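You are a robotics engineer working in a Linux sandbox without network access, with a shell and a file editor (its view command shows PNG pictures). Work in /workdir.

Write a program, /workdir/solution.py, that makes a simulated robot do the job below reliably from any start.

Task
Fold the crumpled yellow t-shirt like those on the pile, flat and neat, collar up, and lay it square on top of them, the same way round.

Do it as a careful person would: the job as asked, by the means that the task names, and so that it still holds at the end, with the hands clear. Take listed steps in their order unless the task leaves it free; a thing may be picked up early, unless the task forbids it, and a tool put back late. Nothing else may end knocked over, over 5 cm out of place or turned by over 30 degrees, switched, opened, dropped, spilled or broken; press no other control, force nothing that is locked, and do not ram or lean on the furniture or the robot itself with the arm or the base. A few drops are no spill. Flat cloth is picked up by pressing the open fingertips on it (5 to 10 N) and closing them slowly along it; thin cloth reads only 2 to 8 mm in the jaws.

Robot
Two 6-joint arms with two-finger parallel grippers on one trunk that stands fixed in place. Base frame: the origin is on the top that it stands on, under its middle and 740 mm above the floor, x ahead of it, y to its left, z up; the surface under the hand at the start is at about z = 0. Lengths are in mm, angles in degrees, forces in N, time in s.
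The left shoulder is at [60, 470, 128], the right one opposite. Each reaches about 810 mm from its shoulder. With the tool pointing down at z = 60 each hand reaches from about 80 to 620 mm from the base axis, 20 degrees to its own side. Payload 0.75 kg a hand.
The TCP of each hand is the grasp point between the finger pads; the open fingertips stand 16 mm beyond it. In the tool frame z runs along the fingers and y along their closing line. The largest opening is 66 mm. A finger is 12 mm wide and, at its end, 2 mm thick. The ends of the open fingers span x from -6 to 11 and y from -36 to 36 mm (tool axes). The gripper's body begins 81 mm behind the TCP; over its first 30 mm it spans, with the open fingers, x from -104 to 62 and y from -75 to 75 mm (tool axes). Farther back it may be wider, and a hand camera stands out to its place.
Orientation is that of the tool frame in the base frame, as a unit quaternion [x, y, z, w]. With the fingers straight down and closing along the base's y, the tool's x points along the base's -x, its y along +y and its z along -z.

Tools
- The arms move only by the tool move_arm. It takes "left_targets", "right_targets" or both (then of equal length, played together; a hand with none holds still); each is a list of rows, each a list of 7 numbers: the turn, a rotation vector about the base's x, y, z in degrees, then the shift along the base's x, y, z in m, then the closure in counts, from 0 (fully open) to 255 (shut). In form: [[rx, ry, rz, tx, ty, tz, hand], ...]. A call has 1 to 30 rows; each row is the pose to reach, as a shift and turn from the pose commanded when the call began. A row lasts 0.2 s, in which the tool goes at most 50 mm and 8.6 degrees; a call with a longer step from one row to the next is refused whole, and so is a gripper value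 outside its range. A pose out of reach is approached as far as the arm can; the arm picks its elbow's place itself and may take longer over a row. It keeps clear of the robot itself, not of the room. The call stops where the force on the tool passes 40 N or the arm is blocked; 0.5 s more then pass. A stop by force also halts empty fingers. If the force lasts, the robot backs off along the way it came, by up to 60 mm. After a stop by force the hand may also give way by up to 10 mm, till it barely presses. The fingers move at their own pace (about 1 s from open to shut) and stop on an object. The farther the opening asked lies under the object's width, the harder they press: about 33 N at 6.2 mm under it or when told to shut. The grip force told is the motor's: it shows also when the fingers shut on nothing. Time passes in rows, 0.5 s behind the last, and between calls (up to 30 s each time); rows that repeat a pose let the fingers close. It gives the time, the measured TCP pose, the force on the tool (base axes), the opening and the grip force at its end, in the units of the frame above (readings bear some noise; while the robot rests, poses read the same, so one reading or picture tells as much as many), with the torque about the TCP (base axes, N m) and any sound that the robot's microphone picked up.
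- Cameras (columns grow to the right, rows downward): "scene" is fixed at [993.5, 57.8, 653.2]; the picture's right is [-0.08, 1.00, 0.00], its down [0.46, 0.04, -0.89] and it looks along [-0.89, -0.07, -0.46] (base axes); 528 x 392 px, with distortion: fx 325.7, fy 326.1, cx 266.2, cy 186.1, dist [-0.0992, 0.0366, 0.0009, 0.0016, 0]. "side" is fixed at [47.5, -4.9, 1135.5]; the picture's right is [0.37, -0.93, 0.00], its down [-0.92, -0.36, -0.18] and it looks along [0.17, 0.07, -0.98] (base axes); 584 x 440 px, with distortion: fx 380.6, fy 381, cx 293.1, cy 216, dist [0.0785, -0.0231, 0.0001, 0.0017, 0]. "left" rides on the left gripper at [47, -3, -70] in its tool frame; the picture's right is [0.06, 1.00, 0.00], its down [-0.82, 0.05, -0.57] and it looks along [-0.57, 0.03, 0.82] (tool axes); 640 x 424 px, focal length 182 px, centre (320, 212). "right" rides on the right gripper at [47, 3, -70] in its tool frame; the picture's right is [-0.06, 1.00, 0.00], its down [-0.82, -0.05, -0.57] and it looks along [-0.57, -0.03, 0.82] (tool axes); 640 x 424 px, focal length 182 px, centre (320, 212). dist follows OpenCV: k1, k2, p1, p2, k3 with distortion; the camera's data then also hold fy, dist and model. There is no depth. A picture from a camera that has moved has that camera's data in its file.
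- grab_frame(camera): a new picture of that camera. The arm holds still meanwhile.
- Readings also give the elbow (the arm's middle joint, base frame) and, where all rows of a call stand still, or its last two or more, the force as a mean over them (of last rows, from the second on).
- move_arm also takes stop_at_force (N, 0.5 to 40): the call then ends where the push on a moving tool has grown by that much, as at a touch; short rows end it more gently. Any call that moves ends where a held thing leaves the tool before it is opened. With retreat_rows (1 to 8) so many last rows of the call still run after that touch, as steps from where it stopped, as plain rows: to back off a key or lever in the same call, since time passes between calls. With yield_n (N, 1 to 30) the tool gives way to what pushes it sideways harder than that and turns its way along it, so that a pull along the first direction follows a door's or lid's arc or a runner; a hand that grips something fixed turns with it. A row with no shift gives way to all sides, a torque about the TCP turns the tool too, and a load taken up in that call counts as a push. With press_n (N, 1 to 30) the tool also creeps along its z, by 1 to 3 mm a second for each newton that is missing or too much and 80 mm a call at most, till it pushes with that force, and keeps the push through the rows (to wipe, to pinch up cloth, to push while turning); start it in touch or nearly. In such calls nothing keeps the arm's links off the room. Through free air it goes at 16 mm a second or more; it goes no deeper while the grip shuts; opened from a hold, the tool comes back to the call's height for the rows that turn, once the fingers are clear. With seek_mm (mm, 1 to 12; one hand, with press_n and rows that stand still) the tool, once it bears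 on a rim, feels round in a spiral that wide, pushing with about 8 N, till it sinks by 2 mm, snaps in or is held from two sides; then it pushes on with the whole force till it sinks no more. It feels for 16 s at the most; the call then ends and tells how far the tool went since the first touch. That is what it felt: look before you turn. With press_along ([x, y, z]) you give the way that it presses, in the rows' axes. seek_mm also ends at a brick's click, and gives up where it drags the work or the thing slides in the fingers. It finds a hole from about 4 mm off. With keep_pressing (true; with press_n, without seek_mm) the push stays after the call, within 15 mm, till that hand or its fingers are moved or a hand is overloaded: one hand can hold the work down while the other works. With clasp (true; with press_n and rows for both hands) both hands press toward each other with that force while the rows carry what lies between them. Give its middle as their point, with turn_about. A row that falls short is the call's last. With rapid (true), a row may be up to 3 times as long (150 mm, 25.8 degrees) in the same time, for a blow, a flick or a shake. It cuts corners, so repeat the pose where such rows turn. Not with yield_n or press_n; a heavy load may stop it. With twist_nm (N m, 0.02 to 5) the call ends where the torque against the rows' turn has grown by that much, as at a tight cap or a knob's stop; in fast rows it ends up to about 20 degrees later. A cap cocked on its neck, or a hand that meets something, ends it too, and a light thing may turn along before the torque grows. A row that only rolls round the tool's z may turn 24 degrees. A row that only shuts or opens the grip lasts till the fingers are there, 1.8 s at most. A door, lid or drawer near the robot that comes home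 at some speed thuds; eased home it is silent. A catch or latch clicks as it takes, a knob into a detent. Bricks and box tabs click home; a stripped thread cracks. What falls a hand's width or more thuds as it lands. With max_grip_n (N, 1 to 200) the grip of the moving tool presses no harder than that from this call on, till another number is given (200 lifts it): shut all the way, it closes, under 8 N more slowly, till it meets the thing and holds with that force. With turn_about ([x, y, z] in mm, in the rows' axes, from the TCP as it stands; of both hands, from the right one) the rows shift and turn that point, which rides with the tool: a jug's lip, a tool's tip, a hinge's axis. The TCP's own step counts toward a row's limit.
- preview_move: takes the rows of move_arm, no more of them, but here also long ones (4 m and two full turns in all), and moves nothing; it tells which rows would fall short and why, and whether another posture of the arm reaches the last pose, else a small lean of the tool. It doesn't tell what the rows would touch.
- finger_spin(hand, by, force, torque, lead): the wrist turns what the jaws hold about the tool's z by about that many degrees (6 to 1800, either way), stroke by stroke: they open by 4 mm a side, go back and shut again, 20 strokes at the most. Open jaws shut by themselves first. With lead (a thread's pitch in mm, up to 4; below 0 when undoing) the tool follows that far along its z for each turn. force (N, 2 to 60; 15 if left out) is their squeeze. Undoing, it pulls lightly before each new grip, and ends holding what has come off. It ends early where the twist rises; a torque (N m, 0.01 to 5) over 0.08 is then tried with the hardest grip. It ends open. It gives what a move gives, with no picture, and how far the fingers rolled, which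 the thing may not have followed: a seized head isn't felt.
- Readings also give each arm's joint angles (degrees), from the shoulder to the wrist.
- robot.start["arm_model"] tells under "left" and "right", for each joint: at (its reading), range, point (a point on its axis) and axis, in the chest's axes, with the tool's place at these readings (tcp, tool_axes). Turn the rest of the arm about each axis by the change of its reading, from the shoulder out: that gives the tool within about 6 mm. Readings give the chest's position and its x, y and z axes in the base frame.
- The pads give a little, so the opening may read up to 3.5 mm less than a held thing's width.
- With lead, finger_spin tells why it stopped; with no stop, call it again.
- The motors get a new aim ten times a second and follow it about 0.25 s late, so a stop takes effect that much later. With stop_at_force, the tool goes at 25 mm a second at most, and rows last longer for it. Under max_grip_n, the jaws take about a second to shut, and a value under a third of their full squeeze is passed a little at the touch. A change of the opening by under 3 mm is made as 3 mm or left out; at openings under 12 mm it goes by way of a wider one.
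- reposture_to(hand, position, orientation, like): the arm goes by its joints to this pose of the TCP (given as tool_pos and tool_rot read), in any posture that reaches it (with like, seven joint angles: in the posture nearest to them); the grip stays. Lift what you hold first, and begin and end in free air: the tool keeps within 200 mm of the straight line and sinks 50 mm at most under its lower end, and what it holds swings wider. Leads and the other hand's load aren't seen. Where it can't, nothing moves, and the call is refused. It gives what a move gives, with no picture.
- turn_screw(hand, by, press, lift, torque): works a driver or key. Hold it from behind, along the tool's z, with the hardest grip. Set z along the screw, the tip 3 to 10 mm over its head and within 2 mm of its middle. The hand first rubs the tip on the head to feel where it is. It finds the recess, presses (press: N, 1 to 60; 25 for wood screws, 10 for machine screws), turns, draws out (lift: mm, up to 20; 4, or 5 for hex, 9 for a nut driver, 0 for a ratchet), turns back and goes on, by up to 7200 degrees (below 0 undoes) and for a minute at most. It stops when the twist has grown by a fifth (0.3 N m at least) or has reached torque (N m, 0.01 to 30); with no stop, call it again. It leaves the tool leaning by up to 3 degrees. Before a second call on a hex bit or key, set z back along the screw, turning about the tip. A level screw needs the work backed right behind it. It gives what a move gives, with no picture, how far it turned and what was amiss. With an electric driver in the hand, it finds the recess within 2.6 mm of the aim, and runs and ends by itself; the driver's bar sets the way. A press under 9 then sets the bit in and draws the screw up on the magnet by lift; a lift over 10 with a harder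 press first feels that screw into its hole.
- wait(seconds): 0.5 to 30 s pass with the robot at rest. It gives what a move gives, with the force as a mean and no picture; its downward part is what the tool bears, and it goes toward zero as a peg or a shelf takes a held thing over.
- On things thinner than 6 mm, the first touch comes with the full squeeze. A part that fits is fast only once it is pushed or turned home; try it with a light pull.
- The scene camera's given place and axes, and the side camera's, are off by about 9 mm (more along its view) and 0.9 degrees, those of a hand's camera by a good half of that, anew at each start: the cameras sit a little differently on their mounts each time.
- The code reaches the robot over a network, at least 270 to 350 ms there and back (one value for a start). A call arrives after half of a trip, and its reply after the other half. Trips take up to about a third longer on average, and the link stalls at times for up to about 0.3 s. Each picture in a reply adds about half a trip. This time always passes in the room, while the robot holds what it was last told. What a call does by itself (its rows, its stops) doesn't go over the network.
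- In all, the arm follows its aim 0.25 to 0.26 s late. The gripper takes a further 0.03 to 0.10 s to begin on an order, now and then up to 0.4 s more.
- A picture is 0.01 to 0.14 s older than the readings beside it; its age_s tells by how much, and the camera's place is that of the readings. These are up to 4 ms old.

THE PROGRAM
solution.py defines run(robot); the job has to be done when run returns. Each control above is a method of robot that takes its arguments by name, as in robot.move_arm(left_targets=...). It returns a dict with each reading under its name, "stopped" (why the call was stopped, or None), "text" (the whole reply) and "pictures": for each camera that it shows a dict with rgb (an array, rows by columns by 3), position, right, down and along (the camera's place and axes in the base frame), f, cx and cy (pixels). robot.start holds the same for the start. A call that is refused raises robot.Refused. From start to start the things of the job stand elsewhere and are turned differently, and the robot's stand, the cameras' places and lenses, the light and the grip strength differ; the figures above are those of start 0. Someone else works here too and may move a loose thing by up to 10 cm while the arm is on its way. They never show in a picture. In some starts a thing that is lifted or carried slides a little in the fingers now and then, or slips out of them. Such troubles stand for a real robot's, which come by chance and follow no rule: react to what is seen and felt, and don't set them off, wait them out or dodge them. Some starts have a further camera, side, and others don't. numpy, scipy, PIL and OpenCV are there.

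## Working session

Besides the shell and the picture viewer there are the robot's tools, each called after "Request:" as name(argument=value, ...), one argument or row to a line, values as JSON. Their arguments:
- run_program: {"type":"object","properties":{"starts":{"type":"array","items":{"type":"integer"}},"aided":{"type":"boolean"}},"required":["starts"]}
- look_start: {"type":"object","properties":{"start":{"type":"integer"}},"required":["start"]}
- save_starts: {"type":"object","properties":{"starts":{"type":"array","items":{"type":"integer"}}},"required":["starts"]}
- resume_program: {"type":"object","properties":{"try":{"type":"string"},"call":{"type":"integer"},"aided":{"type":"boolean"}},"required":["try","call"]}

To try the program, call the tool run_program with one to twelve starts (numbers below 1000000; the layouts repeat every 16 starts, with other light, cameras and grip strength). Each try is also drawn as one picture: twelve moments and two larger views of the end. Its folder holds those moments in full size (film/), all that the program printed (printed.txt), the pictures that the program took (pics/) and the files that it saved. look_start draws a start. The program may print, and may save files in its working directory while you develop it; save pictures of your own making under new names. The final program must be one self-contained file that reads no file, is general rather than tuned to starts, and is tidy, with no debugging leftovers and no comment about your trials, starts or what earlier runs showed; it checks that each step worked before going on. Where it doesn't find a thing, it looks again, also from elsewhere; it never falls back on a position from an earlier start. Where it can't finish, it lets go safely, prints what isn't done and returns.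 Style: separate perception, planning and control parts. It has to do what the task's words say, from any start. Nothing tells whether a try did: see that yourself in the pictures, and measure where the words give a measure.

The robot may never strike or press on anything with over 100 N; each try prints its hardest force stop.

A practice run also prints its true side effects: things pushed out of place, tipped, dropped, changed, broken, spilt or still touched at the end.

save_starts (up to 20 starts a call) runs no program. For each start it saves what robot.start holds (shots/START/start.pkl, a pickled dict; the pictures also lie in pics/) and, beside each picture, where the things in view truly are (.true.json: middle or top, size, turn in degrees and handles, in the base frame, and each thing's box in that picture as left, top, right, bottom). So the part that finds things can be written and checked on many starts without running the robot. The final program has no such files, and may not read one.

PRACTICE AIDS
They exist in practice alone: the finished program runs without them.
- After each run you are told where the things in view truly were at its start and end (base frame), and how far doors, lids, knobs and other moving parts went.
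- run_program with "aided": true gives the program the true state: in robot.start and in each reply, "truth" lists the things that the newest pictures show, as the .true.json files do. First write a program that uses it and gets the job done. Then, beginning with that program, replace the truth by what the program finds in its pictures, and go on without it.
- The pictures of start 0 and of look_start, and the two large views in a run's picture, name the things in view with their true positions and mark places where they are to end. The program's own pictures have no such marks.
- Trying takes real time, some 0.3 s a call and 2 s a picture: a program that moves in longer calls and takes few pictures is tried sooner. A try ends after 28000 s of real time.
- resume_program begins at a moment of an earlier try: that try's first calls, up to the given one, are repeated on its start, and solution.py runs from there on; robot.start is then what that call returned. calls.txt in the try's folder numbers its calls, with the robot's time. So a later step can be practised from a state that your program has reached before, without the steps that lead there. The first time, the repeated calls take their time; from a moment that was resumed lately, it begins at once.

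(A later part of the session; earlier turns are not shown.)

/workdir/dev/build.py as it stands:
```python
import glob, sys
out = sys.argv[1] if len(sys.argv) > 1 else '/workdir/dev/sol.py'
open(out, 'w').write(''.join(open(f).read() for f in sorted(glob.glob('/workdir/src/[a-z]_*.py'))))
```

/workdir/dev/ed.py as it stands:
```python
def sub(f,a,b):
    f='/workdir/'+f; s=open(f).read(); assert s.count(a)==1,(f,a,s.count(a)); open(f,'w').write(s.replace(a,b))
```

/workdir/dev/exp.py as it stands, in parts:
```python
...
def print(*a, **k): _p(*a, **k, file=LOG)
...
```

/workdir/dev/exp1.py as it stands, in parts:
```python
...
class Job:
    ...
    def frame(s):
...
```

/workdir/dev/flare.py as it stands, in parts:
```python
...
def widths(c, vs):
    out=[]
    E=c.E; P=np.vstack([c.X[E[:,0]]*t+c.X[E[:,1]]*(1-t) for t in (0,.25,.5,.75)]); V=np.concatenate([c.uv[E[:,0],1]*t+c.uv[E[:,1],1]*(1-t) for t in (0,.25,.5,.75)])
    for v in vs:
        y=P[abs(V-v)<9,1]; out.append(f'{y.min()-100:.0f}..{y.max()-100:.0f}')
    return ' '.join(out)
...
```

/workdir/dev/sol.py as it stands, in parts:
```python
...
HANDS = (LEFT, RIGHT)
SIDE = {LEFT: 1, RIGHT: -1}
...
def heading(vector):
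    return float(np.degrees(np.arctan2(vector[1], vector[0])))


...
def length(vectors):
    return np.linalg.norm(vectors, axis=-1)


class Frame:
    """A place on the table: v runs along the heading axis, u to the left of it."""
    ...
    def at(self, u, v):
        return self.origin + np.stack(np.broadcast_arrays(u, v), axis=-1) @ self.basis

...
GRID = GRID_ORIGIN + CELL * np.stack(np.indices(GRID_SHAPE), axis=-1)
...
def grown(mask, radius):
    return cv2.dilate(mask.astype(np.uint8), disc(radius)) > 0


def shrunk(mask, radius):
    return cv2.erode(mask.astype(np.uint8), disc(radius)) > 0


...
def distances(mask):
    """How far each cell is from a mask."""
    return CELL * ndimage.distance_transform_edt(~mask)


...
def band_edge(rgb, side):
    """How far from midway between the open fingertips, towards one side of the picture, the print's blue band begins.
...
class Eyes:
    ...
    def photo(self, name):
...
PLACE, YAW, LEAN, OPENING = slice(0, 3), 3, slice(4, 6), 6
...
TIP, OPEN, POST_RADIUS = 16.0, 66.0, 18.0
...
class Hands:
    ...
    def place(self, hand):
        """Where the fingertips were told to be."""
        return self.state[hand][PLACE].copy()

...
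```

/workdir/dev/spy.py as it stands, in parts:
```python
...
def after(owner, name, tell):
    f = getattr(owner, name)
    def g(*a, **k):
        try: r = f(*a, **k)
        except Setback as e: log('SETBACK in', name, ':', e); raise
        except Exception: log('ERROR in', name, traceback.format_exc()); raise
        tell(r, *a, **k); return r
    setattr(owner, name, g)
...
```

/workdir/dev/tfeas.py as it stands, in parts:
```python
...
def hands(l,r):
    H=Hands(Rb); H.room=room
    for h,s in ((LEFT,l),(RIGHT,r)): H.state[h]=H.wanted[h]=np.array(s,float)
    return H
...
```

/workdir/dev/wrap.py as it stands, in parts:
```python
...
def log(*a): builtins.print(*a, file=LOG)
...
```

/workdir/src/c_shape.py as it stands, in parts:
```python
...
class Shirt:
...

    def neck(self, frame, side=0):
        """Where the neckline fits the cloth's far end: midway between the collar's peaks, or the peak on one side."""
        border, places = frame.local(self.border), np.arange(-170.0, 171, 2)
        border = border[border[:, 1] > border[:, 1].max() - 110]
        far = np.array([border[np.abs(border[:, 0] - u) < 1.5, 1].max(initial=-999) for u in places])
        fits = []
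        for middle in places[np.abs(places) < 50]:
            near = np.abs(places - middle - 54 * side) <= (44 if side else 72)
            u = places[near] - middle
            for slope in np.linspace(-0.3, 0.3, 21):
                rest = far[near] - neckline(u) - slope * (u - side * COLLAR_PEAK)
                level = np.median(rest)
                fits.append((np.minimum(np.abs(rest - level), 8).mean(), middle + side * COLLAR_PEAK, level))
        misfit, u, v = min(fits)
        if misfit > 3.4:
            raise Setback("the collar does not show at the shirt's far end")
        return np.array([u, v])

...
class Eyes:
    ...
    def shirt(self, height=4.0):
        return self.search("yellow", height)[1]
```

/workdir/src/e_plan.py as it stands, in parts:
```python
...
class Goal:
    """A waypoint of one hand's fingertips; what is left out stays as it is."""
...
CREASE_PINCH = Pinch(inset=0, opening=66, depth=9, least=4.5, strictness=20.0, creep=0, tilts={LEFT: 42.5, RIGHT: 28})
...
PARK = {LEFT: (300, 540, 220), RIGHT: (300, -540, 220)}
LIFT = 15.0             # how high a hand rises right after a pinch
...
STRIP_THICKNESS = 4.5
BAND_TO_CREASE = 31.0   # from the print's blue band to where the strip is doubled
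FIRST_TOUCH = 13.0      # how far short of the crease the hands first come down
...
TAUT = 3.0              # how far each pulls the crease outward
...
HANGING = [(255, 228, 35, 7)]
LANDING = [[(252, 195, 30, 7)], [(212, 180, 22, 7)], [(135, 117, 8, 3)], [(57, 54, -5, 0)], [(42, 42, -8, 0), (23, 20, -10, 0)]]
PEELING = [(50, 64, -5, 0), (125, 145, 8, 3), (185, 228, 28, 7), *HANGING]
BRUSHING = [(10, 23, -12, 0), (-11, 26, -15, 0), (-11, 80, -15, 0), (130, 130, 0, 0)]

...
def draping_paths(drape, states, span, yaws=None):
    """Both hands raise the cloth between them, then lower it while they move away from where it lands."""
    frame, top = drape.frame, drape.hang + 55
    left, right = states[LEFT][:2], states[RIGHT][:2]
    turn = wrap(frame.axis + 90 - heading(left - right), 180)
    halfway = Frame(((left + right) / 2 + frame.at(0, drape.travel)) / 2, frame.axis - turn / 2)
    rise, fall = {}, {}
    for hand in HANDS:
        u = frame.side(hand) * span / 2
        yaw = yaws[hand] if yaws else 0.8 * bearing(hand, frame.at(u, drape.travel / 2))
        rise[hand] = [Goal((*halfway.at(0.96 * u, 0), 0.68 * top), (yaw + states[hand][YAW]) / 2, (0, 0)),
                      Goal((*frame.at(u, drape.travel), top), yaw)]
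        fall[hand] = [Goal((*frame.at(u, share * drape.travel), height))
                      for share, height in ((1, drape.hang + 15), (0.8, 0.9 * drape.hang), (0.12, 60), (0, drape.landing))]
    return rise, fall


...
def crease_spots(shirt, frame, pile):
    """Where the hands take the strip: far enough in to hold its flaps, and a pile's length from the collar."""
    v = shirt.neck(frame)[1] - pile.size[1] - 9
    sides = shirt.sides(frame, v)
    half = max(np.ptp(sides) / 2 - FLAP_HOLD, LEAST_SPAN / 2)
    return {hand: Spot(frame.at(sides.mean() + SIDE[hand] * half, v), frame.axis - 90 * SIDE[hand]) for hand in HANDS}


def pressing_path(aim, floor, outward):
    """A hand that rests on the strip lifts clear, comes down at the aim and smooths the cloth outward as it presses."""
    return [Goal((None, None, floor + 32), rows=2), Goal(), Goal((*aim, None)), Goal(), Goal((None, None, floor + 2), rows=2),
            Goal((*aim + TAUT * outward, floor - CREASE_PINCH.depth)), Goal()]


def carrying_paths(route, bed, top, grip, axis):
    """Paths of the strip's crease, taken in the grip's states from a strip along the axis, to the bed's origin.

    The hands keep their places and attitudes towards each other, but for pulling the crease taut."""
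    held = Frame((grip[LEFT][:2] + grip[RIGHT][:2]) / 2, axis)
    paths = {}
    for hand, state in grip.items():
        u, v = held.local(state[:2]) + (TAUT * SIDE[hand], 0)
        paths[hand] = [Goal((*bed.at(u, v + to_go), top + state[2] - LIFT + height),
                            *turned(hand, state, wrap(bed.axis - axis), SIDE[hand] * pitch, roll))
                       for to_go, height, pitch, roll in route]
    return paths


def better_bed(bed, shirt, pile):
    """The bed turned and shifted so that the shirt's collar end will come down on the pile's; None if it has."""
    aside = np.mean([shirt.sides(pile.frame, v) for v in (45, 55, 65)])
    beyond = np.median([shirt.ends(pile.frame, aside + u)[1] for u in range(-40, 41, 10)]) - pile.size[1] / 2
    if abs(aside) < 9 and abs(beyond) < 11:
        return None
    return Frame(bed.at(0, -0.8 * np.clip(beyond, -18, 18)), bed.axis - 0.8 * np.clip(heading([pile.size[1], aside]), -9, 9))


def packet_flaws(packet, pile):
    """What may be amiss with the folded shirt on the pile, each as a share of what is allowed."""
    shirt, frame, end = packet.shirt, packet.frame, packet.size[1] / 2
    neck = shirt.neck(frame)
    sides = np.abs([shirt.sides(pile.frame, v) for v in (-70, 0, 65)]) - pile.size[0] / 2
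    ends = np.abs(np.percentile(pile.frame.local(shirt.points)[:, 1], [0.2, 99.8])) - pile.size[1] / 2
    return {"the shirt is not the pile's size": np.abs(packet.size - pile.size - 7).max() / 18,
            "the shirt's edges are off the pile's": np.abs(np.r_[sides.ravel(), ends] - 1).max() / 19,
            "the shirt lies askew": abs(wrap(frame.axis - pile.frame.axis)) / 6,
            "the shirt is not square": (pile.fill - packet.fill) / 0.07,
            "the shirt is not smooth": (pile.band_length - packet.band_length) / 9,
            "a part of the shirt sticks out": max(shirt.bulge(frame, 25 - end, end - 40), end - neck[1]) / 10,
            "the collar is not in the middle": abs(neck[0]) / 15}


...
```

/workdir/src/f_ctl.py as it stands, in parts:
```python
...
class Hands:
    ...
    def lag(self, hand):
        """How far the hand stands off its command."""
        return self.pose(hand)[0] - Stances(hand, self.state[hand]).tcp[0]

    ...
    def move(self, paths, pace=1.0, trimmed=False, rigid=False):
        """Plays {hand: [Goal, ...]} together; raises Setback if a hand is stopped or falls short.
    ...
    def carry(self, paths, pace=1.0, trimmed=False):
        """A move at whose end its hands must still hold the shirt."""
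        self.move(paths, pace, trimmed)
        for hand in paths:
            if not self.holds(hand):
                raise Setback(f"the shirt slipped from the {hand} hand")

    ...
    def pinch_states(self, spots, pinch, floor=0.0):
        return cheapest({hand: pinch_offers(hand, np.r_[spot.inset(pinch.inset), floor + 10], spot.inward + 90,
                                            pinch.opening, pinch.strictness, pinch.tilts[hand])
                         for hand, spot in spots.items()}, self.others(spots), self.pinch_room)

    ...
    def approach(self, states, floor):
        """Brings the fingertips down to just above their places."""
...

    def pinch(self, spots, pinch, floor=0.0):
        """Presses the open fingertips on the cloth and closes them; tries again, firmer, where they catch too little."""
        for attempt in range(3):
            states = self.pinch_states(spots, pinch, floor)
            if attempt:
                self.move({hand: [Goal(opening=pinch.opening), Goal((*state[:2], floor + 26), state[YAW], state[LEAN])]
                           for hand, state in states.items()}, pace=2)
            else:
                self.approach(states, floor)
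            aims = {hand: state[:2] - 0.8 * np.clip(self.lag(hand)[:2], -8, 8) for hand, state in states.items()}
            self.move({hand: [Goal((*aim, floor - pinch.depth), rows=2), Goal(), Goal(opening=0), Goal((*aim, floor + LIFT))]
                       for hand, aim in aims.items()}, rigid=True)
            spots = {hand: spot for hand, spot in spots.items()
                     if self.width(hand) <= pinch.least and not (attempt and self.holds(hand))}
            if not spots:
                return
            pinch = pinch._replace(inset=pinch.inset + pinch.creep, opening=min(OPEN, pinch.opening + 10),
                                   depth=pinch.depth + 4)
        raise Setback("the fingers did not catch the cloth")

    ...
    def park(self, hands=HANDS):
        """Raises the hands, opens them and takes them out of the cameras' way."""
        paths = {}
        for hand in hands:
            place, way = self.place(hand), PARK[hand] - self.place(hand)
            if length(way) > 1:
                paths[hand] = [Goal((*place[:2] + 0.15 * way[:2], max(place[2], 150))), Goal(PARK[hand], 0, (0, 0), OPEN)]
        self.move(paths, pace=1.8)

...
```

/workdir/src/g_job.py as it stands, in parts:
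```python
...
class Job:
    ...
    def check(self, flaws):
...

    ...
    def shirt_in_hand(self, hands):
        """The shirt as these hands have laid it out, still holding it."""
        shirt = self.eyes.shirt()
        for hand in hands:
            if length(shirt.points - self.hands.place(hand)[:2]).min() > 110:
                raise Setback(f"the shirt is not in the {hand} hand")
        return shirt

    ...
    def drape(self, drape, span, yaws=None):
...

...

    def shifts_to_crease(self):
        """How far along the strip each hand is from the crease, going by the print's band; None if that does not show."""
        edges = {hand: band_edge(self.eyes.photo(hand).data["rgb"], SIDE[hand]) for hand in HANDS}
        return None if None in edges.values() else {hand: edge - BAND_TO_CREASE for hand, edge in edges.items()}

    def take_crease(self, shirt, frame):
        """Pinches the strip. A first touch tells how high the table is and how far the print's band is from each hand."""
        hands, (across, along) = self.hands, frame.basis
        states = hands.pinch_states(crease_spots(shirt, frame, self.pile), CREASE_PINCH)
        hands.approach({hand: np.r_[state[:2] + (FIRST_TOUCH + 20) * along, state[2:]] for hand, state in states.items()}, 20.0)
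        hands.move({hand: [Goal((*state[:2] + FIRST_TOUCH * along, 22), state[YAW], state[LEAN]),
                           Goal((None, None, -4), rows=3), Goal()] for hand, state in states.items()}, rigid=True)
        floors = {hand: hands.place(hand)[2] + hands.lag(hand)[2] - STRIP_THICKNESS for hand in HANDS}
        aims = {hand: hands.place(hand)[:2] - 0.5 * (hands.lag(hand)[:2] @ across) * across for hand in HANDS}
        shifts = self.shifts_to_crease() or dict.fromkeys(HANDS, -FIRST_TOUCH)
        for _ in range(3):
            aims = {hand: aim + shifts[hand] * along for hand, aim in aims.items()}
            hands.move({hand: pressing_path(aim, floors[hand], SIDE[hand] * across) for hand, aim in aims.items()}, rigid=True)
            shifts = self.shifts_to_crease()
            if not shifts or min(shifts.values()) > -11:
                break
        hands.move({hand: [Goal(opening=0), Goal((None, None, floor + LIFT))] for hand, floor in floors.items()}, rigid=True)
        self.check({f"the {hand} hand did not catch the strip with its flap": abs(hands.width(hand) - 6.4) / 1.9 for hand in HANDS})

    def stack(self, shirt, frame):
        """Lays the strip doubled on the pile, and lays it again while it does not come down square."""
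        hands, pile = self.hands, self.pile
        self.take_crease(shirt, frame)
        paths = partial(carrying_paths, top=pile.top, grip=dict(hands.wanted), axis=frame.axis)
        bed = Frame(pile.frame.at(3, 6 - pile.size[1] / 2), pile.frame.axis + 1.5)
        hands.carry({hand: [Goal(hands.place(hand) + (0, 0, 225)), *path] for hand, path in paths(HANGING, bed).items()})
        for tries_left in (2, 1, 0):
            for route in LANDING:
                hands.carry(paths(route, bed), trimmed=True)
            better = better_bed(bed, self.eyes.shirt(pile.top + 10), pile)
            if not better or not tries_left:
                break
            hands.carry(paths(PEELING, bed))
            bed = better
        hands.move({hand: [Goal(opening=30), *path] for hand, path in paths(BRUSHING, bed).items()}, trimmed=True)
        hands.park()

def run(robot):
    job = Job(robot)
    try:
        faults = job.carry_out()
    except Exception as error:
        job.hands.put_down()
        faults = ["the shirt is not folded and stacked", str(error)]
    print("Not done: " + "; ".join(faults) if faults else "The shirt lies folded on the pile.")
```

View /workdir/view/b.png

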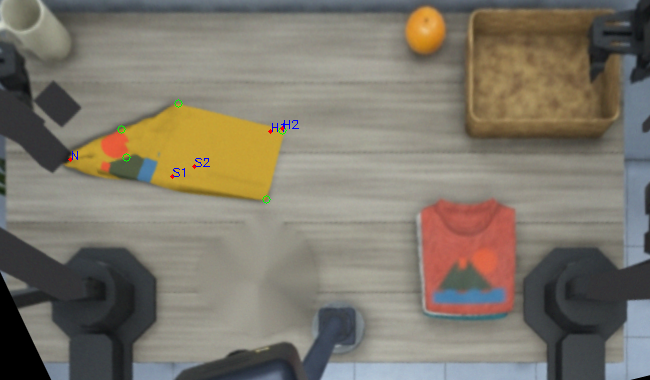

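```bash
cd /workdir; python3 - <<'E'
import sys; sys.path.insert(0,'dev')
from ed import sub
sub('src/g_job.py','if length(shirt.points - self.hands.place(hand)[:2]).min() > 110:','if length(GRID[shirt.view.yellow] - self.hands.place(hand)[:2]).min() > 120:')
sub('src/e_plan.py','''            "the shirt lies askew"''','''            "the pile shows beside the shirt": shirt.reach_of_red() / 24,
            "the shirt lies askew"''')
sub('src/c_shape.py','''    def neck(self, frame, side=0):
''','''    def reach_of_red(self):
        """How far red cloth that lies under this shirt shows beyond it."""
        labels, _ = ndimage.label(shrunk(self.view.red & ~self.mask, 2))
        beside = np.isin(labels, labels[(labels > 0) & grown(self.mask, 10)])
        return distances(self.mask)[beside].max(initial=0)

    def neck(self, frame, side=0):
''')
E
python3 dev/build.py; python3 dev/tpack2.py /tmp/a.png 020 021 | sed 's/\[.*|//'
```

```text
020_start16  [178. 218.] edges [ -7. -12.   1.  -8.   4.  -2.] 0.37 0.70 0.24 0.00 0.47 0.45 0.29 0.40
020_start19  [193. 220.] edges [-10.  -9.  -0.  -0.   7.  11.] 0.43 0.56 0.00 0.27 0.89 -0.42 0.38 1.60
020_start20  [184. 222.] edges [ -2. -12.   9. -17.  18. -12.] 0.16 0.93 0.33 0.72 0.68 -0.23 0.34 0.27
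020_start21  [194. 225.] edges [12. -9. 10.  1.  9.  4.] 0.55 0.72 0.00 0.88 0.51 0.07 0.38 0.27
020_start22  [193. 226.] edges [-8. -7.  6. -5. 18. -2.] 0.36 0.92 0.00 0.81 0.67 0.02 0.27 0.67
020_start24  [187. 216.] edges [  0. -12.   5.  -1.   6.   4.] 0.38 0.67 0.00 0.37 0.39 -0.09 0.25 0.40
020_start25  [192. 221.] edges [-14. -11.  -1.   3.   4.  10.] 0.30 0.79 0.00 0.14 1.26 0.24 0.36 0.80
020_start26  [190. 217.] edges [-11.  -3.  -4.   4.   4.   7.] 0.38 0.65 0.33 0.16 0.82 0.47 0.27 0.80
020_start27  [192. 229.] edges [-7. -7.  4.  3.  9.  4.] 0.33 0.73 0.33 0.14 0.70 -0.21 0.35 0.67
020_start29  [197. 221.] edges [ 4. -8.  8.  3. 11.  7.] 0.58 0.53 0.00 0.40 0.66 -0.22 0.41 0.40
021_start16  [193. 222.] edges [-10. -19.   3.  -6.  10.   7.] 0.46 1.03 0.24 0.37 1.26 0.17 0.30 0.13
021_start19  [167. 226.] edges [-14. -14.  -6. -10.   1. -13.] 0.98 0.80 0.33 0.54 0.49 0.01 0.44 0.27
021_start20  [182. 226.] edges [-8. -5. -1. -2.  2.  3.] 0.22 0.48 0.00 0.04 0.38 -0.21 0.14 0.27
021_start21  [164. 215.] edges [-11. -16. -12. -13.  -9.  -4.] 1.17 0.91 0.00 0.42 0.26 0.57 0.36 0.13
021_start22  [179. 224.] edges [ -6. -10.   8. -11.  14. -13.] 0.45 0.74 0.34 0.94 0.19 -0.47 0.26 0.93
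021_start25  [179. 224.] edges [-15.  -6.  -5.  -3.   2.   0.] 0.41 0.85 0.00 0.38 0.35 -0.02 0.17 0.53
021_start25  [176. 219.] edges [-17.  -9.  -9.  -6.  -0.  -2.] 0.61 0.94 0.25 0.23 0.50 0.02 0.22 0.67
021_start26  [204. 236.] edges [-11.   6.   2.  12.  12.  15.] no collar
021_start26  [184. 219.] edges [-26.   3. -14.   4.   0.   7.] 0.18 1.40 0.58 0.85 0.74 0.39 0.21 0.67
021_start27  [194. 226.] edges [-6. -9.  6. -3. 15.  4.] 0.44 0.75 0.00 0.23 0.71 0.03 0.16 0.13
021_start29  [180. 223.] edges [ -4. -13.  -2.  -9.   5.  -2.] 0.35 0.74 0.00 0.18 0.65 -0.03 0.23 0.27
021_start29  [217. 223.] edges [  7. -13.  15.  -0.  19.  22.] 1.73 1.10 0.00 1.06 1.16 -0.27 0.55 1.07
```

```bash
cd /workdir; python3 dev/build.py solution.py; python3 - <<'E'
import ast,re,collections
s=open('/workdir/solution.py').read(); t=ast.parse(s)
names=collections.Counter(re.findall(r'[A-Za-z_]\w*',s))
defs=[n.name for n in ast.walk(t) if isinstance(n,(ast.FunctionDef,ast.ClassDef))]+[x.id for n in ast.walk(t) if isinstance(n,ast.Assign) for g in n.targets for x in ast.walk(g) if isinstance(x,ast.Name)]+[x.attr for n in ast.walk(t) if isinstance(n,ast.Assign) for g in n.targets for x in ast.walk(g) if isinstance(x,ast.Attribute)]+[a.name for n in ast.walk(t) if isinstance(n,(ast.Import,ast.ImportFrom)) for a in n.names]
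print('once:',sorted({d for d in defs if names[d]==1}))
L=s.split('\n'); print(len(L),'lines; >120:',[(i+1,len(l)) for i,l in enumerate(L) if len(l)>120])
import builtins,symtable
glob=set(defs)|set(dir(builtins))|{'np'}
def walk(tb):
    for sy in tb.get_symbols():
        if sy.is_global() and sy.is_referenced() and sy.get_name() not in glob: print('undefined',sy.get_name(),tb.get_name())
    for c in tb.get_children(): walk(c)
walk(symtable.symtable(s,'s','exec'))
E
```

```text
once: ['numpy', 'run']
1298 lines; >120: [(708, 128), (784, 123), (848, 126), (872, 125), (1037, 121), (1046, 125), (1065, 122), (1248, 122), (1253, 122), (1256, 128), (1264, 127), (1268, 125), (1269, 132), (1277, 121)]
```

```bash
cd /workdir; python3 - <<'E'
import sys; sys.path.insert(0,'dev')
from ed import sub
sub('src/e_plan.py','''LANDING = [[(252, 195, 30, 7)], [(212, 180, 22, 7)], [(135, 117, 8, 3)], [(57, 54, -5, 0)], [(42, 42, -8, 0), (23, 20, -10, 0)]]
''','''LANDING = [[(252, 195, 30, 7)], [(212, 180, 22, 7)], [(135, 117, 8, 3)], [(57, 54, -5, 0)],
           [(42, 42, -8, 0), (23, 20, -10, 0)]]
''')
sub('src/e_plan.py','''        fall[hand] = [Goal((*frame.at(u, share * drape.travel), height))
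                      for share, height in ((1, drape.hang + 15), (0.8, 0.9 * drape.hang), (0.12, 60), (0, drape.landing))]
''','''        fall[hand] = [Goal((*frame.at(u, share * drape.travel), height)) for share, height in descent]
''')
sub('src/e_plan.py','''    rise, fall = {}, {}
''','''    descent = (1, drape.hang + 15), (0.8, 0.9 * drape.hang), (0.12, 60), (0, drape.landing)
    rise, fall = {}, {}
''')
sub('src/e_plan.py','''    return [Goal((None, None, floor + 32), rows=2), Goal(), Goal((*aim, None)), Goal(), Goal((None, None, floor + 2), rows=2),
            Goal((*aim + TAUT * outward, floor - CREASE_PINCH.depth)), Goal()]''','''    return [Goal((None, None, floor + 32), rows=2), Goal(), Goal((*aim, None)), Goal(),
            Goal((None, None, floor + 2), rows=2), Goal((*aim + TAUT * outward, floor - CREASE_PINCH.depth)), Goal()]''')
sub('src/e_plan.py','''    return Frame(bed.at(0, -0.8 * np.clip(beyond, -18, 18)), bed.axis - 0.8 * np.clip(heading([pile.size[1], aside]), -9, 9))
''','''    turn = np.clip(heading([pile.size[1], aside]), -9, 9)
    return Frame(bed.at(0, -0.8 * np.clip(beyond, -18, 18)), bed.axis - 0.8 * turn)


def first_bed(pile):
    """Where the crease is first aimed: at the pile's near edge, but for the way that the strip settles."""
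    return Frame(pile.frame.at(3, 6 - pile.size[1] / 2), pile.frame.axis + 1.5)
''')
sub('src/f_ctl.py','''                self.move({hand: [Goal(opening=pinch.opening), Goal((*state[:2], floor + 26), state[YAW], state[LEAN])]
''','''                self.move({hand: [Goal(opening=pinch.opening), Goal((*state[:2], floor + 26), state[YAW], state[LEAN])]
''')
sub('src/f_ctl.py','''            self.move({hand: [Goal((*aim, floor - pinch.depth), rows=2), Goal(), Goal(opening=0), Goal((*aim, floor + LIFT))]
                       for hand, aim in aims.items()}, rigid=True)''','''            self.move({hand: [Goal((*aim, floor - pinch.depth), rows=2), Goal(), Goal(opening=0),
                              Goal((*aim, floor + LIFT))] for hand, aim in aims.items()}, rigid=True)''')
sub('src/f_ctl.py','''                paths[hand] = [Goal((*place[:2] + 0.15 * way[:2], max(place[2], 150))), Goal(PARK[hand], 0, (0, 0), OPEN)]''','''                paths[hand] = [Goal((*place[:2] + 0.15 * way[:2], max(place[2], 150))),
                               Goal(PARK[hand], 0, (0, 0), OPEN)]''')
s=open('src/g_job.py').read(); a=s.index('    def shifts_to_crease('); b=s.index('def run(robot)')
s=s[:a]+'''    def shifts_to_crease(self):
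        """How far along the strip each hand is from the crease, going by the print's band; None if that is not seen."""
        edges = {hand: band_edge(self.eyes.photo(hand).data["rgb"], SIDE[hand]) for hand in HANDS}
        return None if None in edges.values() else {hand: edge - BAND_TO_CREASE for hand, edge in edges.items()}

    def touch_strip(self, shirt, frame):
        """Rests the open hands on the strip; returns the table's height under each, and its place less its drift."""
        hands, (across, along) = self.hands, frame.basis
        states = hands.pinch_states(crease_spots(shirt, frame, self.pile), CREASE_PINCH)
        hands.approach({hand: np.r_[state[:2] + (FIRST_TOUCH + 20) * along, state[2:]]
                        for hand, state in states.items()}, floor=20.0)
        hands.move({hand: [Goal((*state[:2] + FIRST_TOUCH * along, 22), state[YAW], state[LEAN]),
                           Goal((None, None, -4), rows=3), Goal()] for hand, state in states.items()}, rigid=True)
        floors = {hand: hands.place(hand)[2] + hands.lag(hand)[2] - STRIP_THICKNESS for hand in HANDS}
        return floors, {hand: hands.place(hand)[:2] - 0.5 * (hands.lag(hand)[:2] @ across) * across for hand in HANDS}

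    def take_crease(self, shirt, frame):
        """Pinches the strip where it is to be doubled, each hand with the flap that lies under it."""
        hands, (across, along) = self.hands, frame.basis
        floors, aims = self.touch_strip(shirt, frame)
        shifts = self.shifts_to_crease() or dict.fromkeys(HANDS, -FIRST_TOUCH)
        for _ in range(3):
            aims = {hand: aim + shifts[hand] * along for hand, aim in aims.items()}
            hands.move({hand: pressing_path(aims[hand], floors[hand], SIDE[hand] * across) for hand in HANDS},
                       rigid=True)
            shifts = self.shifts_to_crease()
            if not shifts or min(shifts.values()) > -11:
                break
        hands.move({hand: [Goal(opening=0), Goal((None, None, floors[hand] + LIFT))] for hand in HANDS}, rigid=True)
        self.check(catch_flaws({hand: hands.width(hand) for hand in HANDS}))

    def stack(self, shirt, frame):
        """Lays the strip doubled on the pile, and lays it again while it does not come down square."""
        hands, pile, bed = self.hands, self.pile, first_bed(self.pile)
        self.take_crease(shirt, frame)
        paths = partial(carrying_paths, top=pile.top, grip=dict(hands.wanted), axis=frame.axis)
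        hands.carry({hand: [Goal(hands.place(hand) + (0, 0, 225)), *paths(HANGING, bed)[hand]] for hand in HANDS})
        for tries_left in (2, 1, 0):
            for route in LANDING:
                hands.carry(paths(route, bed), trimmed=True)
            better = better_bed(bed, self.eyes.shirt(pile.top + 10), pile)
            if not better or not tries_left:
                break
            hands.carry(paths(PEELING, bed))
            bed = better
        hands.move({hand: [Goal(opening=30), *paths(BRUSHING, bed)[hand]] for hand in HANDS}, trimmed=True)
        hands.park()


'''+s[b:]
open('src/g_job.py','w').write(s)
sub('src/e_plan.py','''def carrying_paths(''','''def catch_flaws(widths):
    """What may be amiss with the thickness that each hand has caught of the strip, as a share of what is allowed."""
    return {f"the {hand} hand did not catch the strip with its flap": abs(width - 6.4) / 1.9
            for hand, width in widths.items()}


def carrying_paths(''')
E
python3 dev/build.py; python3 dev/build.py solution.py; awk 'length>120{print FILENAME": "FNR": "length}' solution.py; tail -5 solution.py; python3 dev/mock.py 20 solution.py "flat=(330,100,10,True)" > /tmp/m.txt 2>&1 & sleep 170; grep -v MOCK /tmp/m.txt; ls mock/m_start20
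```

```text
solution.py: 1050: 121
        faults = job.carry_out()
    except Exception as error:
        job.hands.put_down()
        faults = ["the shirt is not folded and stacked", str(error)]
    print("Not done: " + "; ".join(faults) if faults else "The shirt lies folded on the pile.")
```

```bash
cd /workdir; sed -n 1050p solution.py; sleep 100; grep -v MOCK /tmp/m.txt; ls mock/m_start20; pgrep -f mock.py
```

```text
        """Presses the open fingertips on the cloth and closes them; tries again, firmer, where they catch too little."""
14188
```

```bash
cd /workdir; pkill -f mock.py; python3 - <<'E'
import sys; sys.path.insert(0,'dev')
from ed import sub
sub('src/f_ctl.py','closes them; tries again, firmer, where they catch too little.','closes them; again, and firmer, where they catch too little.')
E
cat > dev/v22.py <<'E'
import sys; sys.path.insert(0, '/workdir/dev')
from spy import *
sol.SLACKS = (1e9,)
after(sol.Job, 'stack', lambda *a: log('STACKED'))
E
python3 dev/build.py; python3 dev/build.py solution.py; awk 'length>120{print FILENAME": "FNR": "length}' solution.py; timeout 400 python3 dev/mock.py 20 dev/v22.py "flat=(330,100,10,True)" | grep -v MOCK; grep -hE "SETBACK|ERROR|STACKED|END|RESULT" mock/m_start20/log.txt | cut -c1-200
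```

```text
Setback: the two pictures of the yellow shirt do not agree
Not done: the shirt is not folded and stacked; the two pictures of the yellow shirt do not agree
mock 20 sim 130 real 78
STACKED
SETBACK in top_of_pile : the two pictures of the yellow shirt do not agree
SETBACK in top_of_pile : the two pictures of the yellow shirt do not agree
SETBACK in fold_and_stack : the two pictures of the yellow shirt do not agree
END ['the shirt is not folded and stacked', 'the two pictures of the yellow shirt do not agree']
```

```bash
cd /workdir; cp solution.py dev/old/solution22.py; cp -r src dev/old/src22
```

```text
(no output)
```

Request:
run_program(
  starts=[100,101,102,103,104,105,106,107,108,109,110,111],
  aided=false,
)

```text
start 100: the program ran to its end; ended at 167 s after 78 calls; force stops 0; side effects: none; picture: runs/022_start100/film.png
truly, at the start (base frame, mm): yellow t-shirt middle [217.0, 75.0, 22.0], its own corners (two of the hem, then the upper outer ends) [[162.0, 74.0, 3.0], [224.0, 79.0, 2.0], [223.0, 5.0, 1.0], [224.0, 198.0, 2.0]], the middle of its top edge [274.0, 89.0, 2.0], 22% lying open; flat washing basket middle [485.0, -390.0, 38.0], turned 0.0 degrees; mug middle [565.0, 590.0, 48.0], turned 110.0 degrees; folded red t-shirt middle [135.0, -251.0, 52.0], turned -90.0 degrees; folded white t-shirt middle [143.0, -245.0, 31.0], turned -89.0 degrees; orange middle [575.0, -170.0, 35.0], turned -90.0 degrees; folded teal t-shirt middle [135.0, -253.0, 10.0], turned -91.0 degrees
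truly, at the end (base frame, mm): yellow t-shirt middle [121.0, -249.0, 75.0], its own corners (two of the hem, then the upper outer ends) [[222.0, -243.0, 74.0], [222.0, -263.0, 71.0], [172.0, -216.0, 72.0], [166.0, -284.0, 80.0]], the middle of its top edge [232.0, -253.0, 70.0], 26% lying open; flat washing basket middle [485.0, -390.0, 38.0], turned 0.0 degrees; mug middle [565.0, 590.0, 48.0], turned 110.0 degrees; folded red t-shirt middle [135.0, -251.0, 52.0], turned -90.0 degrees; folded white t-shirt middle [143.0, -245.0, 31.0], turned -89.0 degrees; folded teal t-shirt middle [135.0, -253.0, 10.0], turned -91.0 degrees
The shirt lies folded on the pile.

start 101: the program ran to its end; ended at 690 s after 278 calls; force stops 1, the hardest at 40 N; side effects: none; picture: runs/022_start101/film.png
truly, at the start (base frame, mm): yellow t-shirt middle [184.0, 84.0, 22.0], its own corners (two of the hem, then the upper outer ends) [[137.0, 54.0, 3.0], [187.0, 90.0, 2.0], [225.0, 27.0, 1.0], [125.0, 192.0, 2.0]], the middle of its top edge [225.0, 125.0, 2.0], 22% lying open; flat washing basket middle [485.0, -390.0, 38.0], turned 0.0 degrees; folded red t-shirt middle [135.0, -251.0, 52.0], turned -90.0 degrees; folded white t-shirt middle [143.0, -245.0, 31.0], turned -89.0 degrees; orange middle [575.0, -170.0, 35.0], turned -90.0 degrees; folded teal t-shirt middle [135.0, -253.0, 10.0], turned -91.0 degrees; mug middle [565.0, 590.0, 48.0], turned 110.0 degrees
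truly, at the end (base frame, mm): yellow t-shirt middle [120.0, -261.0, 77.0], its own corners (two of the hem, then the upper outer ends) [[187.0, -194.0, 66.0], [198.0, -292.0, 66.0], [189.0, -218.0, 69.0], [171.0, -290.0, 95.0]], the middle of its top edge [251.0, -259.0, 63.0], 30% lying open; flat washing basket middle [485.0, -390.0, 38.0], turned 0.0 degrees; folded red t-shirt middle [135.0, -251.0, 52.0], turned -90.0 degrees; folded white t-shirt middle [143.0, -245.0, 31.0], turned -89.0 degrees; folded teal t-shirt middle [135.0, -253.0, 10.0], turned -91.0 degrees
Setback: the strip is not as wide as it should be
Setback: the shirt lies askew
Setback: the right hand did not catch the strip with its flap
Setback: stopped in row 5 (right hand): the force on the tool passed its limit at 40 N (the readings are from after the stop); the commanded pose is now the measured one
The shirt lies folded on the pile.

start 102: the program ran to its end; ended at 251 s after 91 calls; force stops 0; side effects: none; picture: runs/022_start102/film.png
truly, at the start (base frame, mm): yellow t-shirt middle [166.0, 82.0, 22.0], its own corners (two of the hem, then the upper outer ends) [[111.0, 82.0, 3.0], [173.0, 86.0, 2.0], [171.0, 12.0, 1.0], [174.0, 205.0, 2.0]], the middle of its top edge [223.0, 95.0, 2.0], 22% lying open; folded red t-shirt middle [135.0, -251.0, 52.0], turned -90.0 degrees; folded white t-shirt middle [143.0, -245.0, 31.0], turned -89.0 degrees; folded teal t-shirt middle [135.0, -253.0, 10.0], turned -91.0 degrees; orange middle [575.0, -170.0, 35.0], turned -90.0 degrees
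truly, at the end (base frame, mm): yellow t-shirt middle [146.0, 154.0, 18.0], its own corners (two of the hem, then the upper outer ends) [[163.0, 333.0, 12.0], [67.0, 233.0, 4.0], [125.0, -85.0, 9.0], [177.0, 263.0, 1.0]], the middle of its top edge [150.0, 30.0, 2.0], 30% lying open; folded red t-shirt middle [135.0, -251.0, 52.0], turned -90.0 degrees
Setback: the left hand cannot reach [495. 355.  14.]
Setback: the left hand cannot reach [495. 327.  14.]
Setback: the shirt slipped from the left hand
Setback: the shirt slipped from the left hand
Setback: the left hand fell short
Setback: the left hand cannot reach [495. 346.  14.]
Setback: the left hand cannot reach [495. 355.  14.]
Setback: the left hand cannot reach [495. 321.  14.]
Not done: the shirt is not folded and stacked; the left hand cannot reach [495. 321.  14.]

start 103: the program ran to its end; ended at 330 s after 144 calls; force stops 0; side effects: none; picture: runs/022_start103/film.png
truly, at the start (base frame, mm): yellow t-shirt middle [106.0, 149.0, 22.0], its own corners (two of the hem, then the upper outer ends) [[52.0, 139.0, 3.0], [112.0, 153.0, 2.0], [123.0, 81.0, 1.0], [92.0, 271.0, 2.0]], the middle of its top edge [159.0, 171.0, 2.0], 22% lying open; flat washing basket middle [485.0, -390.0, 38.0], turned 0.0 degrees; mug middle [565.0, 590.0, 48.0], turned 110.0 degrees; folded red t-shirt middle [135.0, -251.0, 52.0], turned -90.0 degrees; folded white t-shirt middle [143.0, -245.0, 31.0], turned -89.0 degrees; orange middle [575.0, -170.0, 35.0], turned -90.0 degrees; folded teal t-shirt middle [135.0, -253.0, 10.0], turned -91.0 degrees
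truly, at the end (base frame, mm): yellow t-shirt middle [125.0, -241.0, 77.0], its own corners (two of the hem, then the upper outer ends) [[220.0, -215.0, 69.0], [216.0, -272.0, 70.0], [168.0, -186.0, 71.0], [169.0, -283.0, 76.0]], the middle of its top edge [238.0, -254.0, 64.0], 25% lying open; flat washing basket middle [485.0, -390.0, 38.0], turned 0.0 degrees; mug middle [565.0, 590.0, 48.0], turned 110.0 degrees; folded red t-shirt middle [135.0, -251.0, 52.0], turned -90.0 degrees; folded white t-shirt middle [143.0, -245.0, 31.0], turned -89.0 degrees; folded teal t-shirt middle [135.0, -253.0, 10.0], turned -91.0 degrees
Setback: the shirt's edges are off the pile's
Setback: the fingers did not catch the cloth
Setback: the fingers did not catch the cloth
Setback: the fingers did not catch the cloth
Setback: the fingers did not catch the cloth
Setback: the fingers did not catch the cloth
Setback: the fingers did not catch the cloth
Setback: the fingers did not catch the cloth
Not done: the shirt is not folded and stacked; the fingers did not catch the cloth

start 104: the program ran to its end; ended at 289 s after 109 calls; force stops 0; side effects: none; picture: runs/022_start104/film.png
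truly, at the start (base frame, mm): yellow t-shirt middle [178.0, 84.0, 22.0], its own corners (two of the hem, then the upper outer ends) [[140.0, 44.0, 3.0], [180.0, 91.0, 2.0], [232.0, 39.0, 1.0], [95.0, 175.0, 2.0]], the middle of its top edge [208.0, 134.0, 2.0], 22% lying open; flat washing basket middle [485.0, -390.0, 38.0], turned 0.0 degrees; folded red t-shirt middle [135.0, -251.0, 52.0], turned -90.0 degrees; folded white t-shirt middle [143.0, -245.0, 31.0], turned -89.0 degrees; orange middle [575.0, -170.0, 35.0], turned -90.0 degrees; folded teal t-shirt middle [135.0, -253.0, 10.0], turned -91.0 degrees; mug middle [565.0, 590.0, 48.0], turned 110.0 degrees
truly, at the end (base frame, mm): yellow t-shirt middle [128.0, -243.0, 77.0], its own corners (two of the hem, then the upper outer ends) [[194.0, -199.0, 87.0], [215.0, -255.0, 72.0], [181.0, -182.0, 84.0], [189.0, -257.0, 84.0]], the middle of its top edge [242.0, -251.0, 64.0], 27% lying open; flat washing basket middle [485.0, -390.0, 38.0], turned 0.0 degrees; folded red t-shirt middle [135.0, -251.0, 52.0], turned -90.0 degrees; folded white t-shirt middle [143.0, -245.0, 31.0], turned -89.0 degrees; folded teal t-shirt middle [135.0, -253.0, 10.0], turned -91.0 degrees
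Setback: the strip is not as wide as it should be
The shirt lies folded on the pile.

start 105: the program ran to its end; ended at 908 s after 363 calls; force stops 1, the hardest at 40 N; side effects: none; picture: runs/022_start105/film.png
truly, at the start (base frame, mm): yellow t-shirt middle [158.0, 151.0, 22.0], its own corners (two of the hem, then the upper outer ends) [[105.0, 134.0, 3.0], [163.0, 156.0, 2.0], [182.0, 85.0, 1.0], [130.0, 270.0, 2.0]], the middle of its top edge [208.0, 179.0, 2.0], 22% lying open; flat washing basket middle [485.0, -390.0, 38.0], turned 0.0 degrees; folded red t-shirt middle [135.0, -251.0, 52.0], turned -90.0 degrees; folded white t-shirt middle [143.0, -245.0, 31.0], turned -89.0 degrees; orange middle [575.0, -170.0, 35.0], turned -90.0 degrees; folded teal t-shirt middle [135.0, -253.0, 10.0], turned -91.0 degrees
truly, at the end (base frame, mm): yellow t-shirt middle [313.0, 79.0, 20.0], its own corners (two of the hem, then the upper outer ends) [[183.0, 182.0, 5.0], [122.0, 88.0, 2.0], [347.0, 66.0, 4.0], [368.0, 128.0, 1.0]], the middle of its top edge [469.0, 71.0, 4.0], 29% lying open; flat washing basket middle [485.0, -390.0, 38.0], turned 0.0 degrees; mug middle [565.0, 590.0, 48.0], turned 110.0 degrees; folded red t-shirt middle [82.0, -258.0, 52.0], turned -87.0 degrees; folded white t-shirt middle [111.0, -254.0, 31.0], turned -89.0 degrees; folded teal t-shirt middle [125.0, -257.0, 10.0], turned -91.0 degrees
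Setback: the strip is not as wide as it should be
Setback: the shirt's hem does not show
Setback: the strip is not as wide as it should be
Setback: the collar does not show at the shirt's far end
Setback: the shirt's edges are off the pile's
Setback: the shirt slipped from the right hand
Setback: the collar is not in the middle
Setback: stopped in row 4 (right hand): the force on the tool passed its limit at 40 N (the readings are from after the stop); the commanded pose is now the measured one
Not done: the shirt is not folded and stacked; stopped in row 4 (right hand): the force on the tool passed its limit at 40 N (the readings are from after the stop); the commanded pose is now the measured one

start 106: the program ran to its end; ended at 162 s after 78 calls; force stops 0; side effects: none; picture: runs/022_start106/film.png
truly, at the start (base frame, mm): yellow t-shirt middle [180.0, 98.0, 22.0], its own corners (two of the hem, then the upper outer ends) [[125.0, 89.0, 3.0], [185.0, 102.0, 2.0], [195.0, 29.0, 1.0], [169.0, 220.0, 2.0]], the middle of its top edge [234.0, 119.0, 2.0], 22% lying open; flat washing basket middle [485.0, -390.0, 38.0], turned 0.0 degrees; folded red t-shirt middle [135.0, -251.0, 52.0], turned -90.0 degrees; folded white t-shirt middle [143.0, -245.0, 31.0], turned -89.0 degrees; orange middle [575.0, -170.0, 35.0], turned -90.0 degrees; folded teal t-shirt middle [135.0, -253.0, 10.0], turned -91.0 degrees
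truly, at the end (base frame, mm): yellow t-shirt middle [125.0, -251.0, 76.0], its own corners (two of the hem, then the upper outer ends) [[210.0, -237.0, 71.0], [205.0, -282.0, 75.0], [190.0, -265.0, 72.0], [186.0, -274.0, 81.0]], the middle of its top edge [245.0, -256.0, 64.0], 29% lying open; flat washing basket middle [485.0, -390.0, 38.0], turned 0.0 degrees; mug middle [565.0, 590.0, 48.0], turned 110.0 degrees; folded red t-shirt middle [135.0, -251.0, 52.0], turned -90.0 degrees; folded white t-shirt middle [143.0, -245.0, 31.0], turned -89.0 degrees; folded teal t-shirt middle [135.0, -253.0, 10.0], turned -91.0 degrees
The shirt lies folded on the pile.

start 107: the program ran to its end; ended at 170 s after 76 calls; force stops 0; side effects: none; picture: runs/022_start107/film.png
truly, at the start (base frame, mm): yellow t-shirt middle [204.0, 130.0, 22.0], its own corners (two of the hem, then the upper outer ends) [[151.0, 112.0, 3.0], [208.0, 135.0, 2.0], [229.0, 64.0, 1.0], [173.0, 249.0, 2.0]], the middle of its top edge [253.0, 159.0, 2.0], 22% lying open; flat washing basket middle [485.0, -390.0, 38.0], turned 0.0 degrees; folded red t-shirt middle [135.0, -251.0, 52.0], turned -90.0 degrees; folded white t-shirt middle [143.0, -245.0, 31.0], turned -89.0 degrees; orange middle [575.0, -170.0, 35.0], turned -90.0 degrees; folded teal t-shirt middle [135.0, -253.0, 10.0], turned -91.0 degrees
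truly, at the end (base frame, mm): yellow t-shirt middle [125.0, -250.0, 77.0], its own corners (two of the hem, then the upper outer ends) [[197.0, -200.0, 70.0], [207.0, -268.0, 69.0], [175.0, -216.0, 84.0], [183.0, -300.0, 87.0]], the middle of its top edge [236.0, -249.0, 64.0], 27% lying open; flat washing basket middle [485.0, -390.0, 38.0], turned 0.0 degrees; mug middle [565.0, 590.0, 48.0], turned 110.0 degrees; folded red t-shirt middle [135.0, -251.0, 52.0], turned -90.0 degrees; folded white t-shirt middle [143.0, -245.0, 31.0], turned -89.0 degrees; folded teal t-shirt middle [135.0, -253.0, 10.0], turned -91.0 degrees
The shirt lies folded on the pile.

start 108: the program ran to its end; ended at 1112 s after 453 calls; force stops 0; side effects: none; picture: runs/022_start108/film.png
truly, at the start (base frame, mm): yellow t-shirt middle [122.0, 145.0, 22.0], its own corners (two of the hem, then the upper outer ends) [[72.0, 121.0, 3.0], [126.0, 151.0, 2.0], [156.0, 83.0, 1.0], [76.0, 259.0, 2.0]], the middle of its top edge [167.0, 181.0, 2.0], 22% lying open; flat washing basket middle [485.0, -390.0, 38.0], turned 0.0 degrees; folded red t-shirt middle [135.0, -251.0, 52.0], turned -90.0 degrees; folded white t-shirt middle [143.0, -245.0, 31.0], turned -89.0 degrees; orange middle [575.0, -170.0, 35.0], turned -90.0 degrees; folded teal t-shirt middle [135.0, -253.0, 10.0], turned -91.0 degrees; mug middle [565.0, 590.0, 48.0], turned 110.0 degrees
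truly, at the end (base frame, mm): yellow t-shirt middle [407.0, 137.0, 12.0], its own corners (two of the hem, then the upper outer ends) [[451.0, 313.0, 12.0], [296.0, 187.0, 15.0], [493.0, -100.0, 13.0], [282.0, 218.0, 16.0]], the middle of its top edge [338.0, 40.0, 2.0], 50% lying open; flat washing basket middle [485.0, -390.0, 38.0], turned 0.0 degrees; mug middle [565.0, 590.0, 48.0], turned 110.0 degrees; folded red t-shirt middle [135.0, -251.0, 52.0], turned -90.0 degrees; folded white t-shirt middle [143.0, -245.0, 31.0], turned -89.0 degrees; folded teal t-shirt middle [135.0, -253.0, 10.0], turned -91.0 degrees
Setback: the shirt lies askew
Setback: a part of the shirt sticks out
Setback: the collar is not in the middle
Setback: the strip is not as wide as it should be
Setback: the collar does not show at the shirt's far end
Setback: the shirt's hem does not show
Setback: a part of the shirt sticks out
Setback: the shirt's hem does not show
Not done: the shirt is not folded and stacked; the shirt's hem does not show

start 109: the program ran to its end; ended at 311 s after 114 calls; force stops 0; side effects: none; picture: runs/022_start109/film.png
truly, at the start (base frame, mm): yellow t-shirt middle [133.0, 158.0, 22.0], its own corners (two of the hem, then the upper outer ends) [[86.0, 128.0, 3.0], [136.0, 164.0, 2.0], [174.0, 101.0, 1.0], [74.0, 266.0, 2.0]], the middle of its top edge [174.0, 199.0, 2.0], 22% lying open; flat washing basket middle [485.0, -390.0, 38.0], turned 0.0 degrees; folded red t-shirt middle [135.0, -251.0, 52.0], turned -90.0 degrees; folded white t-shirt middle [143.0, -245.0, 31.0], turned -89.0 degrees; orange middle [575.0, -170.0, 35.0], turned -90.0 degrees; folded teal t-shirt middle [135.0, -253.0, 10.0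], turned -91.0 degrees
truly, at the end (base frame, mm): yellow t-shirt middle [131.0, -250.0, 78.0], its own corners (two of the hem, then the upper outer ends) [[210.0, -212.0, 68.0], [220.0, -260.0, 69.0], [164.0, -198.0, 83.0], [182.0, -287.0, 86.0]], the middle of its top edge [243.0, -244.0, 64.0], 27% lying open; flat washing basket middle [485.0, -390.0, 38.0], turned 0.0 degrees; mug middle [565.0, 590.0, 48.0], turned 110.0 degrees; folded red t-shirt middle [135.0, -251.0, 52.0], turned -90.0 degrees; folded white t-shirt middle [143.0, -245.0, 31.0], turned -89.0 degrees; folded teal t-shirt middle [135.0, -253.0, 10.0], turned -91.0 degrees
The shirt lies folded on the pile.

start 110: the program ran to its end; ended at 932 s after 399 calls; force stops 0; side effects: none; picture: runs/022_start110/film.png
truly, at the start (base frame, mm): yellow t-shirt middle [118.0, 154.0, 22.0], its own corners (two of the hem, then the upper outer ends) [[67.0, 133.0, 3.0], [123.0, 159.0, 2.0], [148.0, 90.0, 1.0], [79.0, 270.0, 2.0]], the middle of its top edge [166.0, 187.0, 2.0], 22% lying open; flat washing basket middle [485.0, -390.0, 38.0], turned 0.0 degrees; mug middle [565.0, 590.0, 48.0], turned 110.0 degrees; folded red t-shirt middle [135.0, -251.0, 52.0], turned -90.0 degrees; folded white t-shirt middle [143.0, -245.0, 31.0], turned -89.0 degrees; orange middle [575.0, -170.0, 35.0], turned -90.0 degrees; folded teal t-shirt middle [135.0, -253.0, 10.0], turned -91.0 degrees
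truly, at the end (base frame, mm): yellow t-shirt middle [126.0, -253.0, 75.0], its own corners (two of the hem, then the upper outer ends) [[210.0, -193.0, 81.0], [239.0, -305.0, 75.0], [194.0, -268.0, 70.0], [168.0, -257.0, 72.0]], the middle of its top edge [235.0, -240.0, 67.0], 31% lying open; flat washing basket middle [485.0, -390.0, 38.0], turned 0.0 degrees; mug middle [565.0, 590.0, 48.0], turned 110.0 degrees; folded red t-shirt middle [135.0, -251.0, 52.0], turned -90.0 degrees; folded white t-shirt middle [143.0, -245.0, 31.0], turned -89.0 degrees; folded teal t-shirt middle [135.0, -253.0, 10.0], turned -91.0 degrees
Setback: the print does not show on top of the pile
Setback: the print does not show on top of the pile
Setback: the print does not show on top of the pile
Setback: the yellow shirt is not in view
Setback: the print does not show on top of the pile
Setback: the fingers did not catch the cloth
Setback: the strip is not as wide as it should be
Setback: the yellow shirt is not in view
Not done: the shirt is not folded and stacked; the yellow shirt is not in view

start 111: the program ran to its end; ended at 582 s after 242 calls; force stops 0; side effects: none; picture: runs/022_start111/film.png
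truly, at the start (base frame, mm): yellow t-shirt middle [150.0, 142.0, 22.0], its own corners (two of the hem, then the upper outer ends) [[95.0, 130.0, 3.0], [155.0, 146.0, 2.0], [168.0, 74.0, 1.0], [131.0, 263.0, 2.0]], the middle of its top edge [202.0, 166.0, 2.0], 22% lying open; flat washing basket middle [485.0, -390.0, 38.0], turned 0.0 degrees; folded red t-shirt middle [135.0, -251.0, 52.0], turned -90.0 degrees; folded white t-shirt middle [143.0, -245.0, 31.0], turned -89.0 degrees; orange middle [575.0, -170.0, 35.0], turned -90.0 degrees; folded teal t-shirt middle [135.0, -253.0, 10.0], turned -91.0 degrees; mug middle [565.0, 590.0, 48.0], turned 110.0 degrees
truly, at the end (base frame, mm): yellow t-shirt middle [129.0, -255.0, 76.0], its own corners (two of the hem, then the upper outer ends) [[194.0, -250.0, 80.0], [215.0, -288.0, 75.0], [194.0, -234.0, 83.0], [198.0, -288.0, 83.0]], the middle of its top edge [245.0, -246.0, 64.0], 28% lying open; flat washing basket middle [485.0, -390.0, 38.0], turned 0.0 degrees; mug middle [565.0, 590.0, 48.0], turned 110.0 degrees; folded red t-shirt middle [135.0, -251.0, 52.0], turned -90.0 degrees; folded white t-shirt middle [143.0, -245.0, 31.0], turned -89.0 degrees; folded teal t-shirt middle [135.0, -253.0, 10.0], turned -91.0 degrees
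Setback: the shirt is not square
Setback: the strip is not as wide as it should be
Setback: the strip's sides are not straight
The shirt lies folded on the pile.
```

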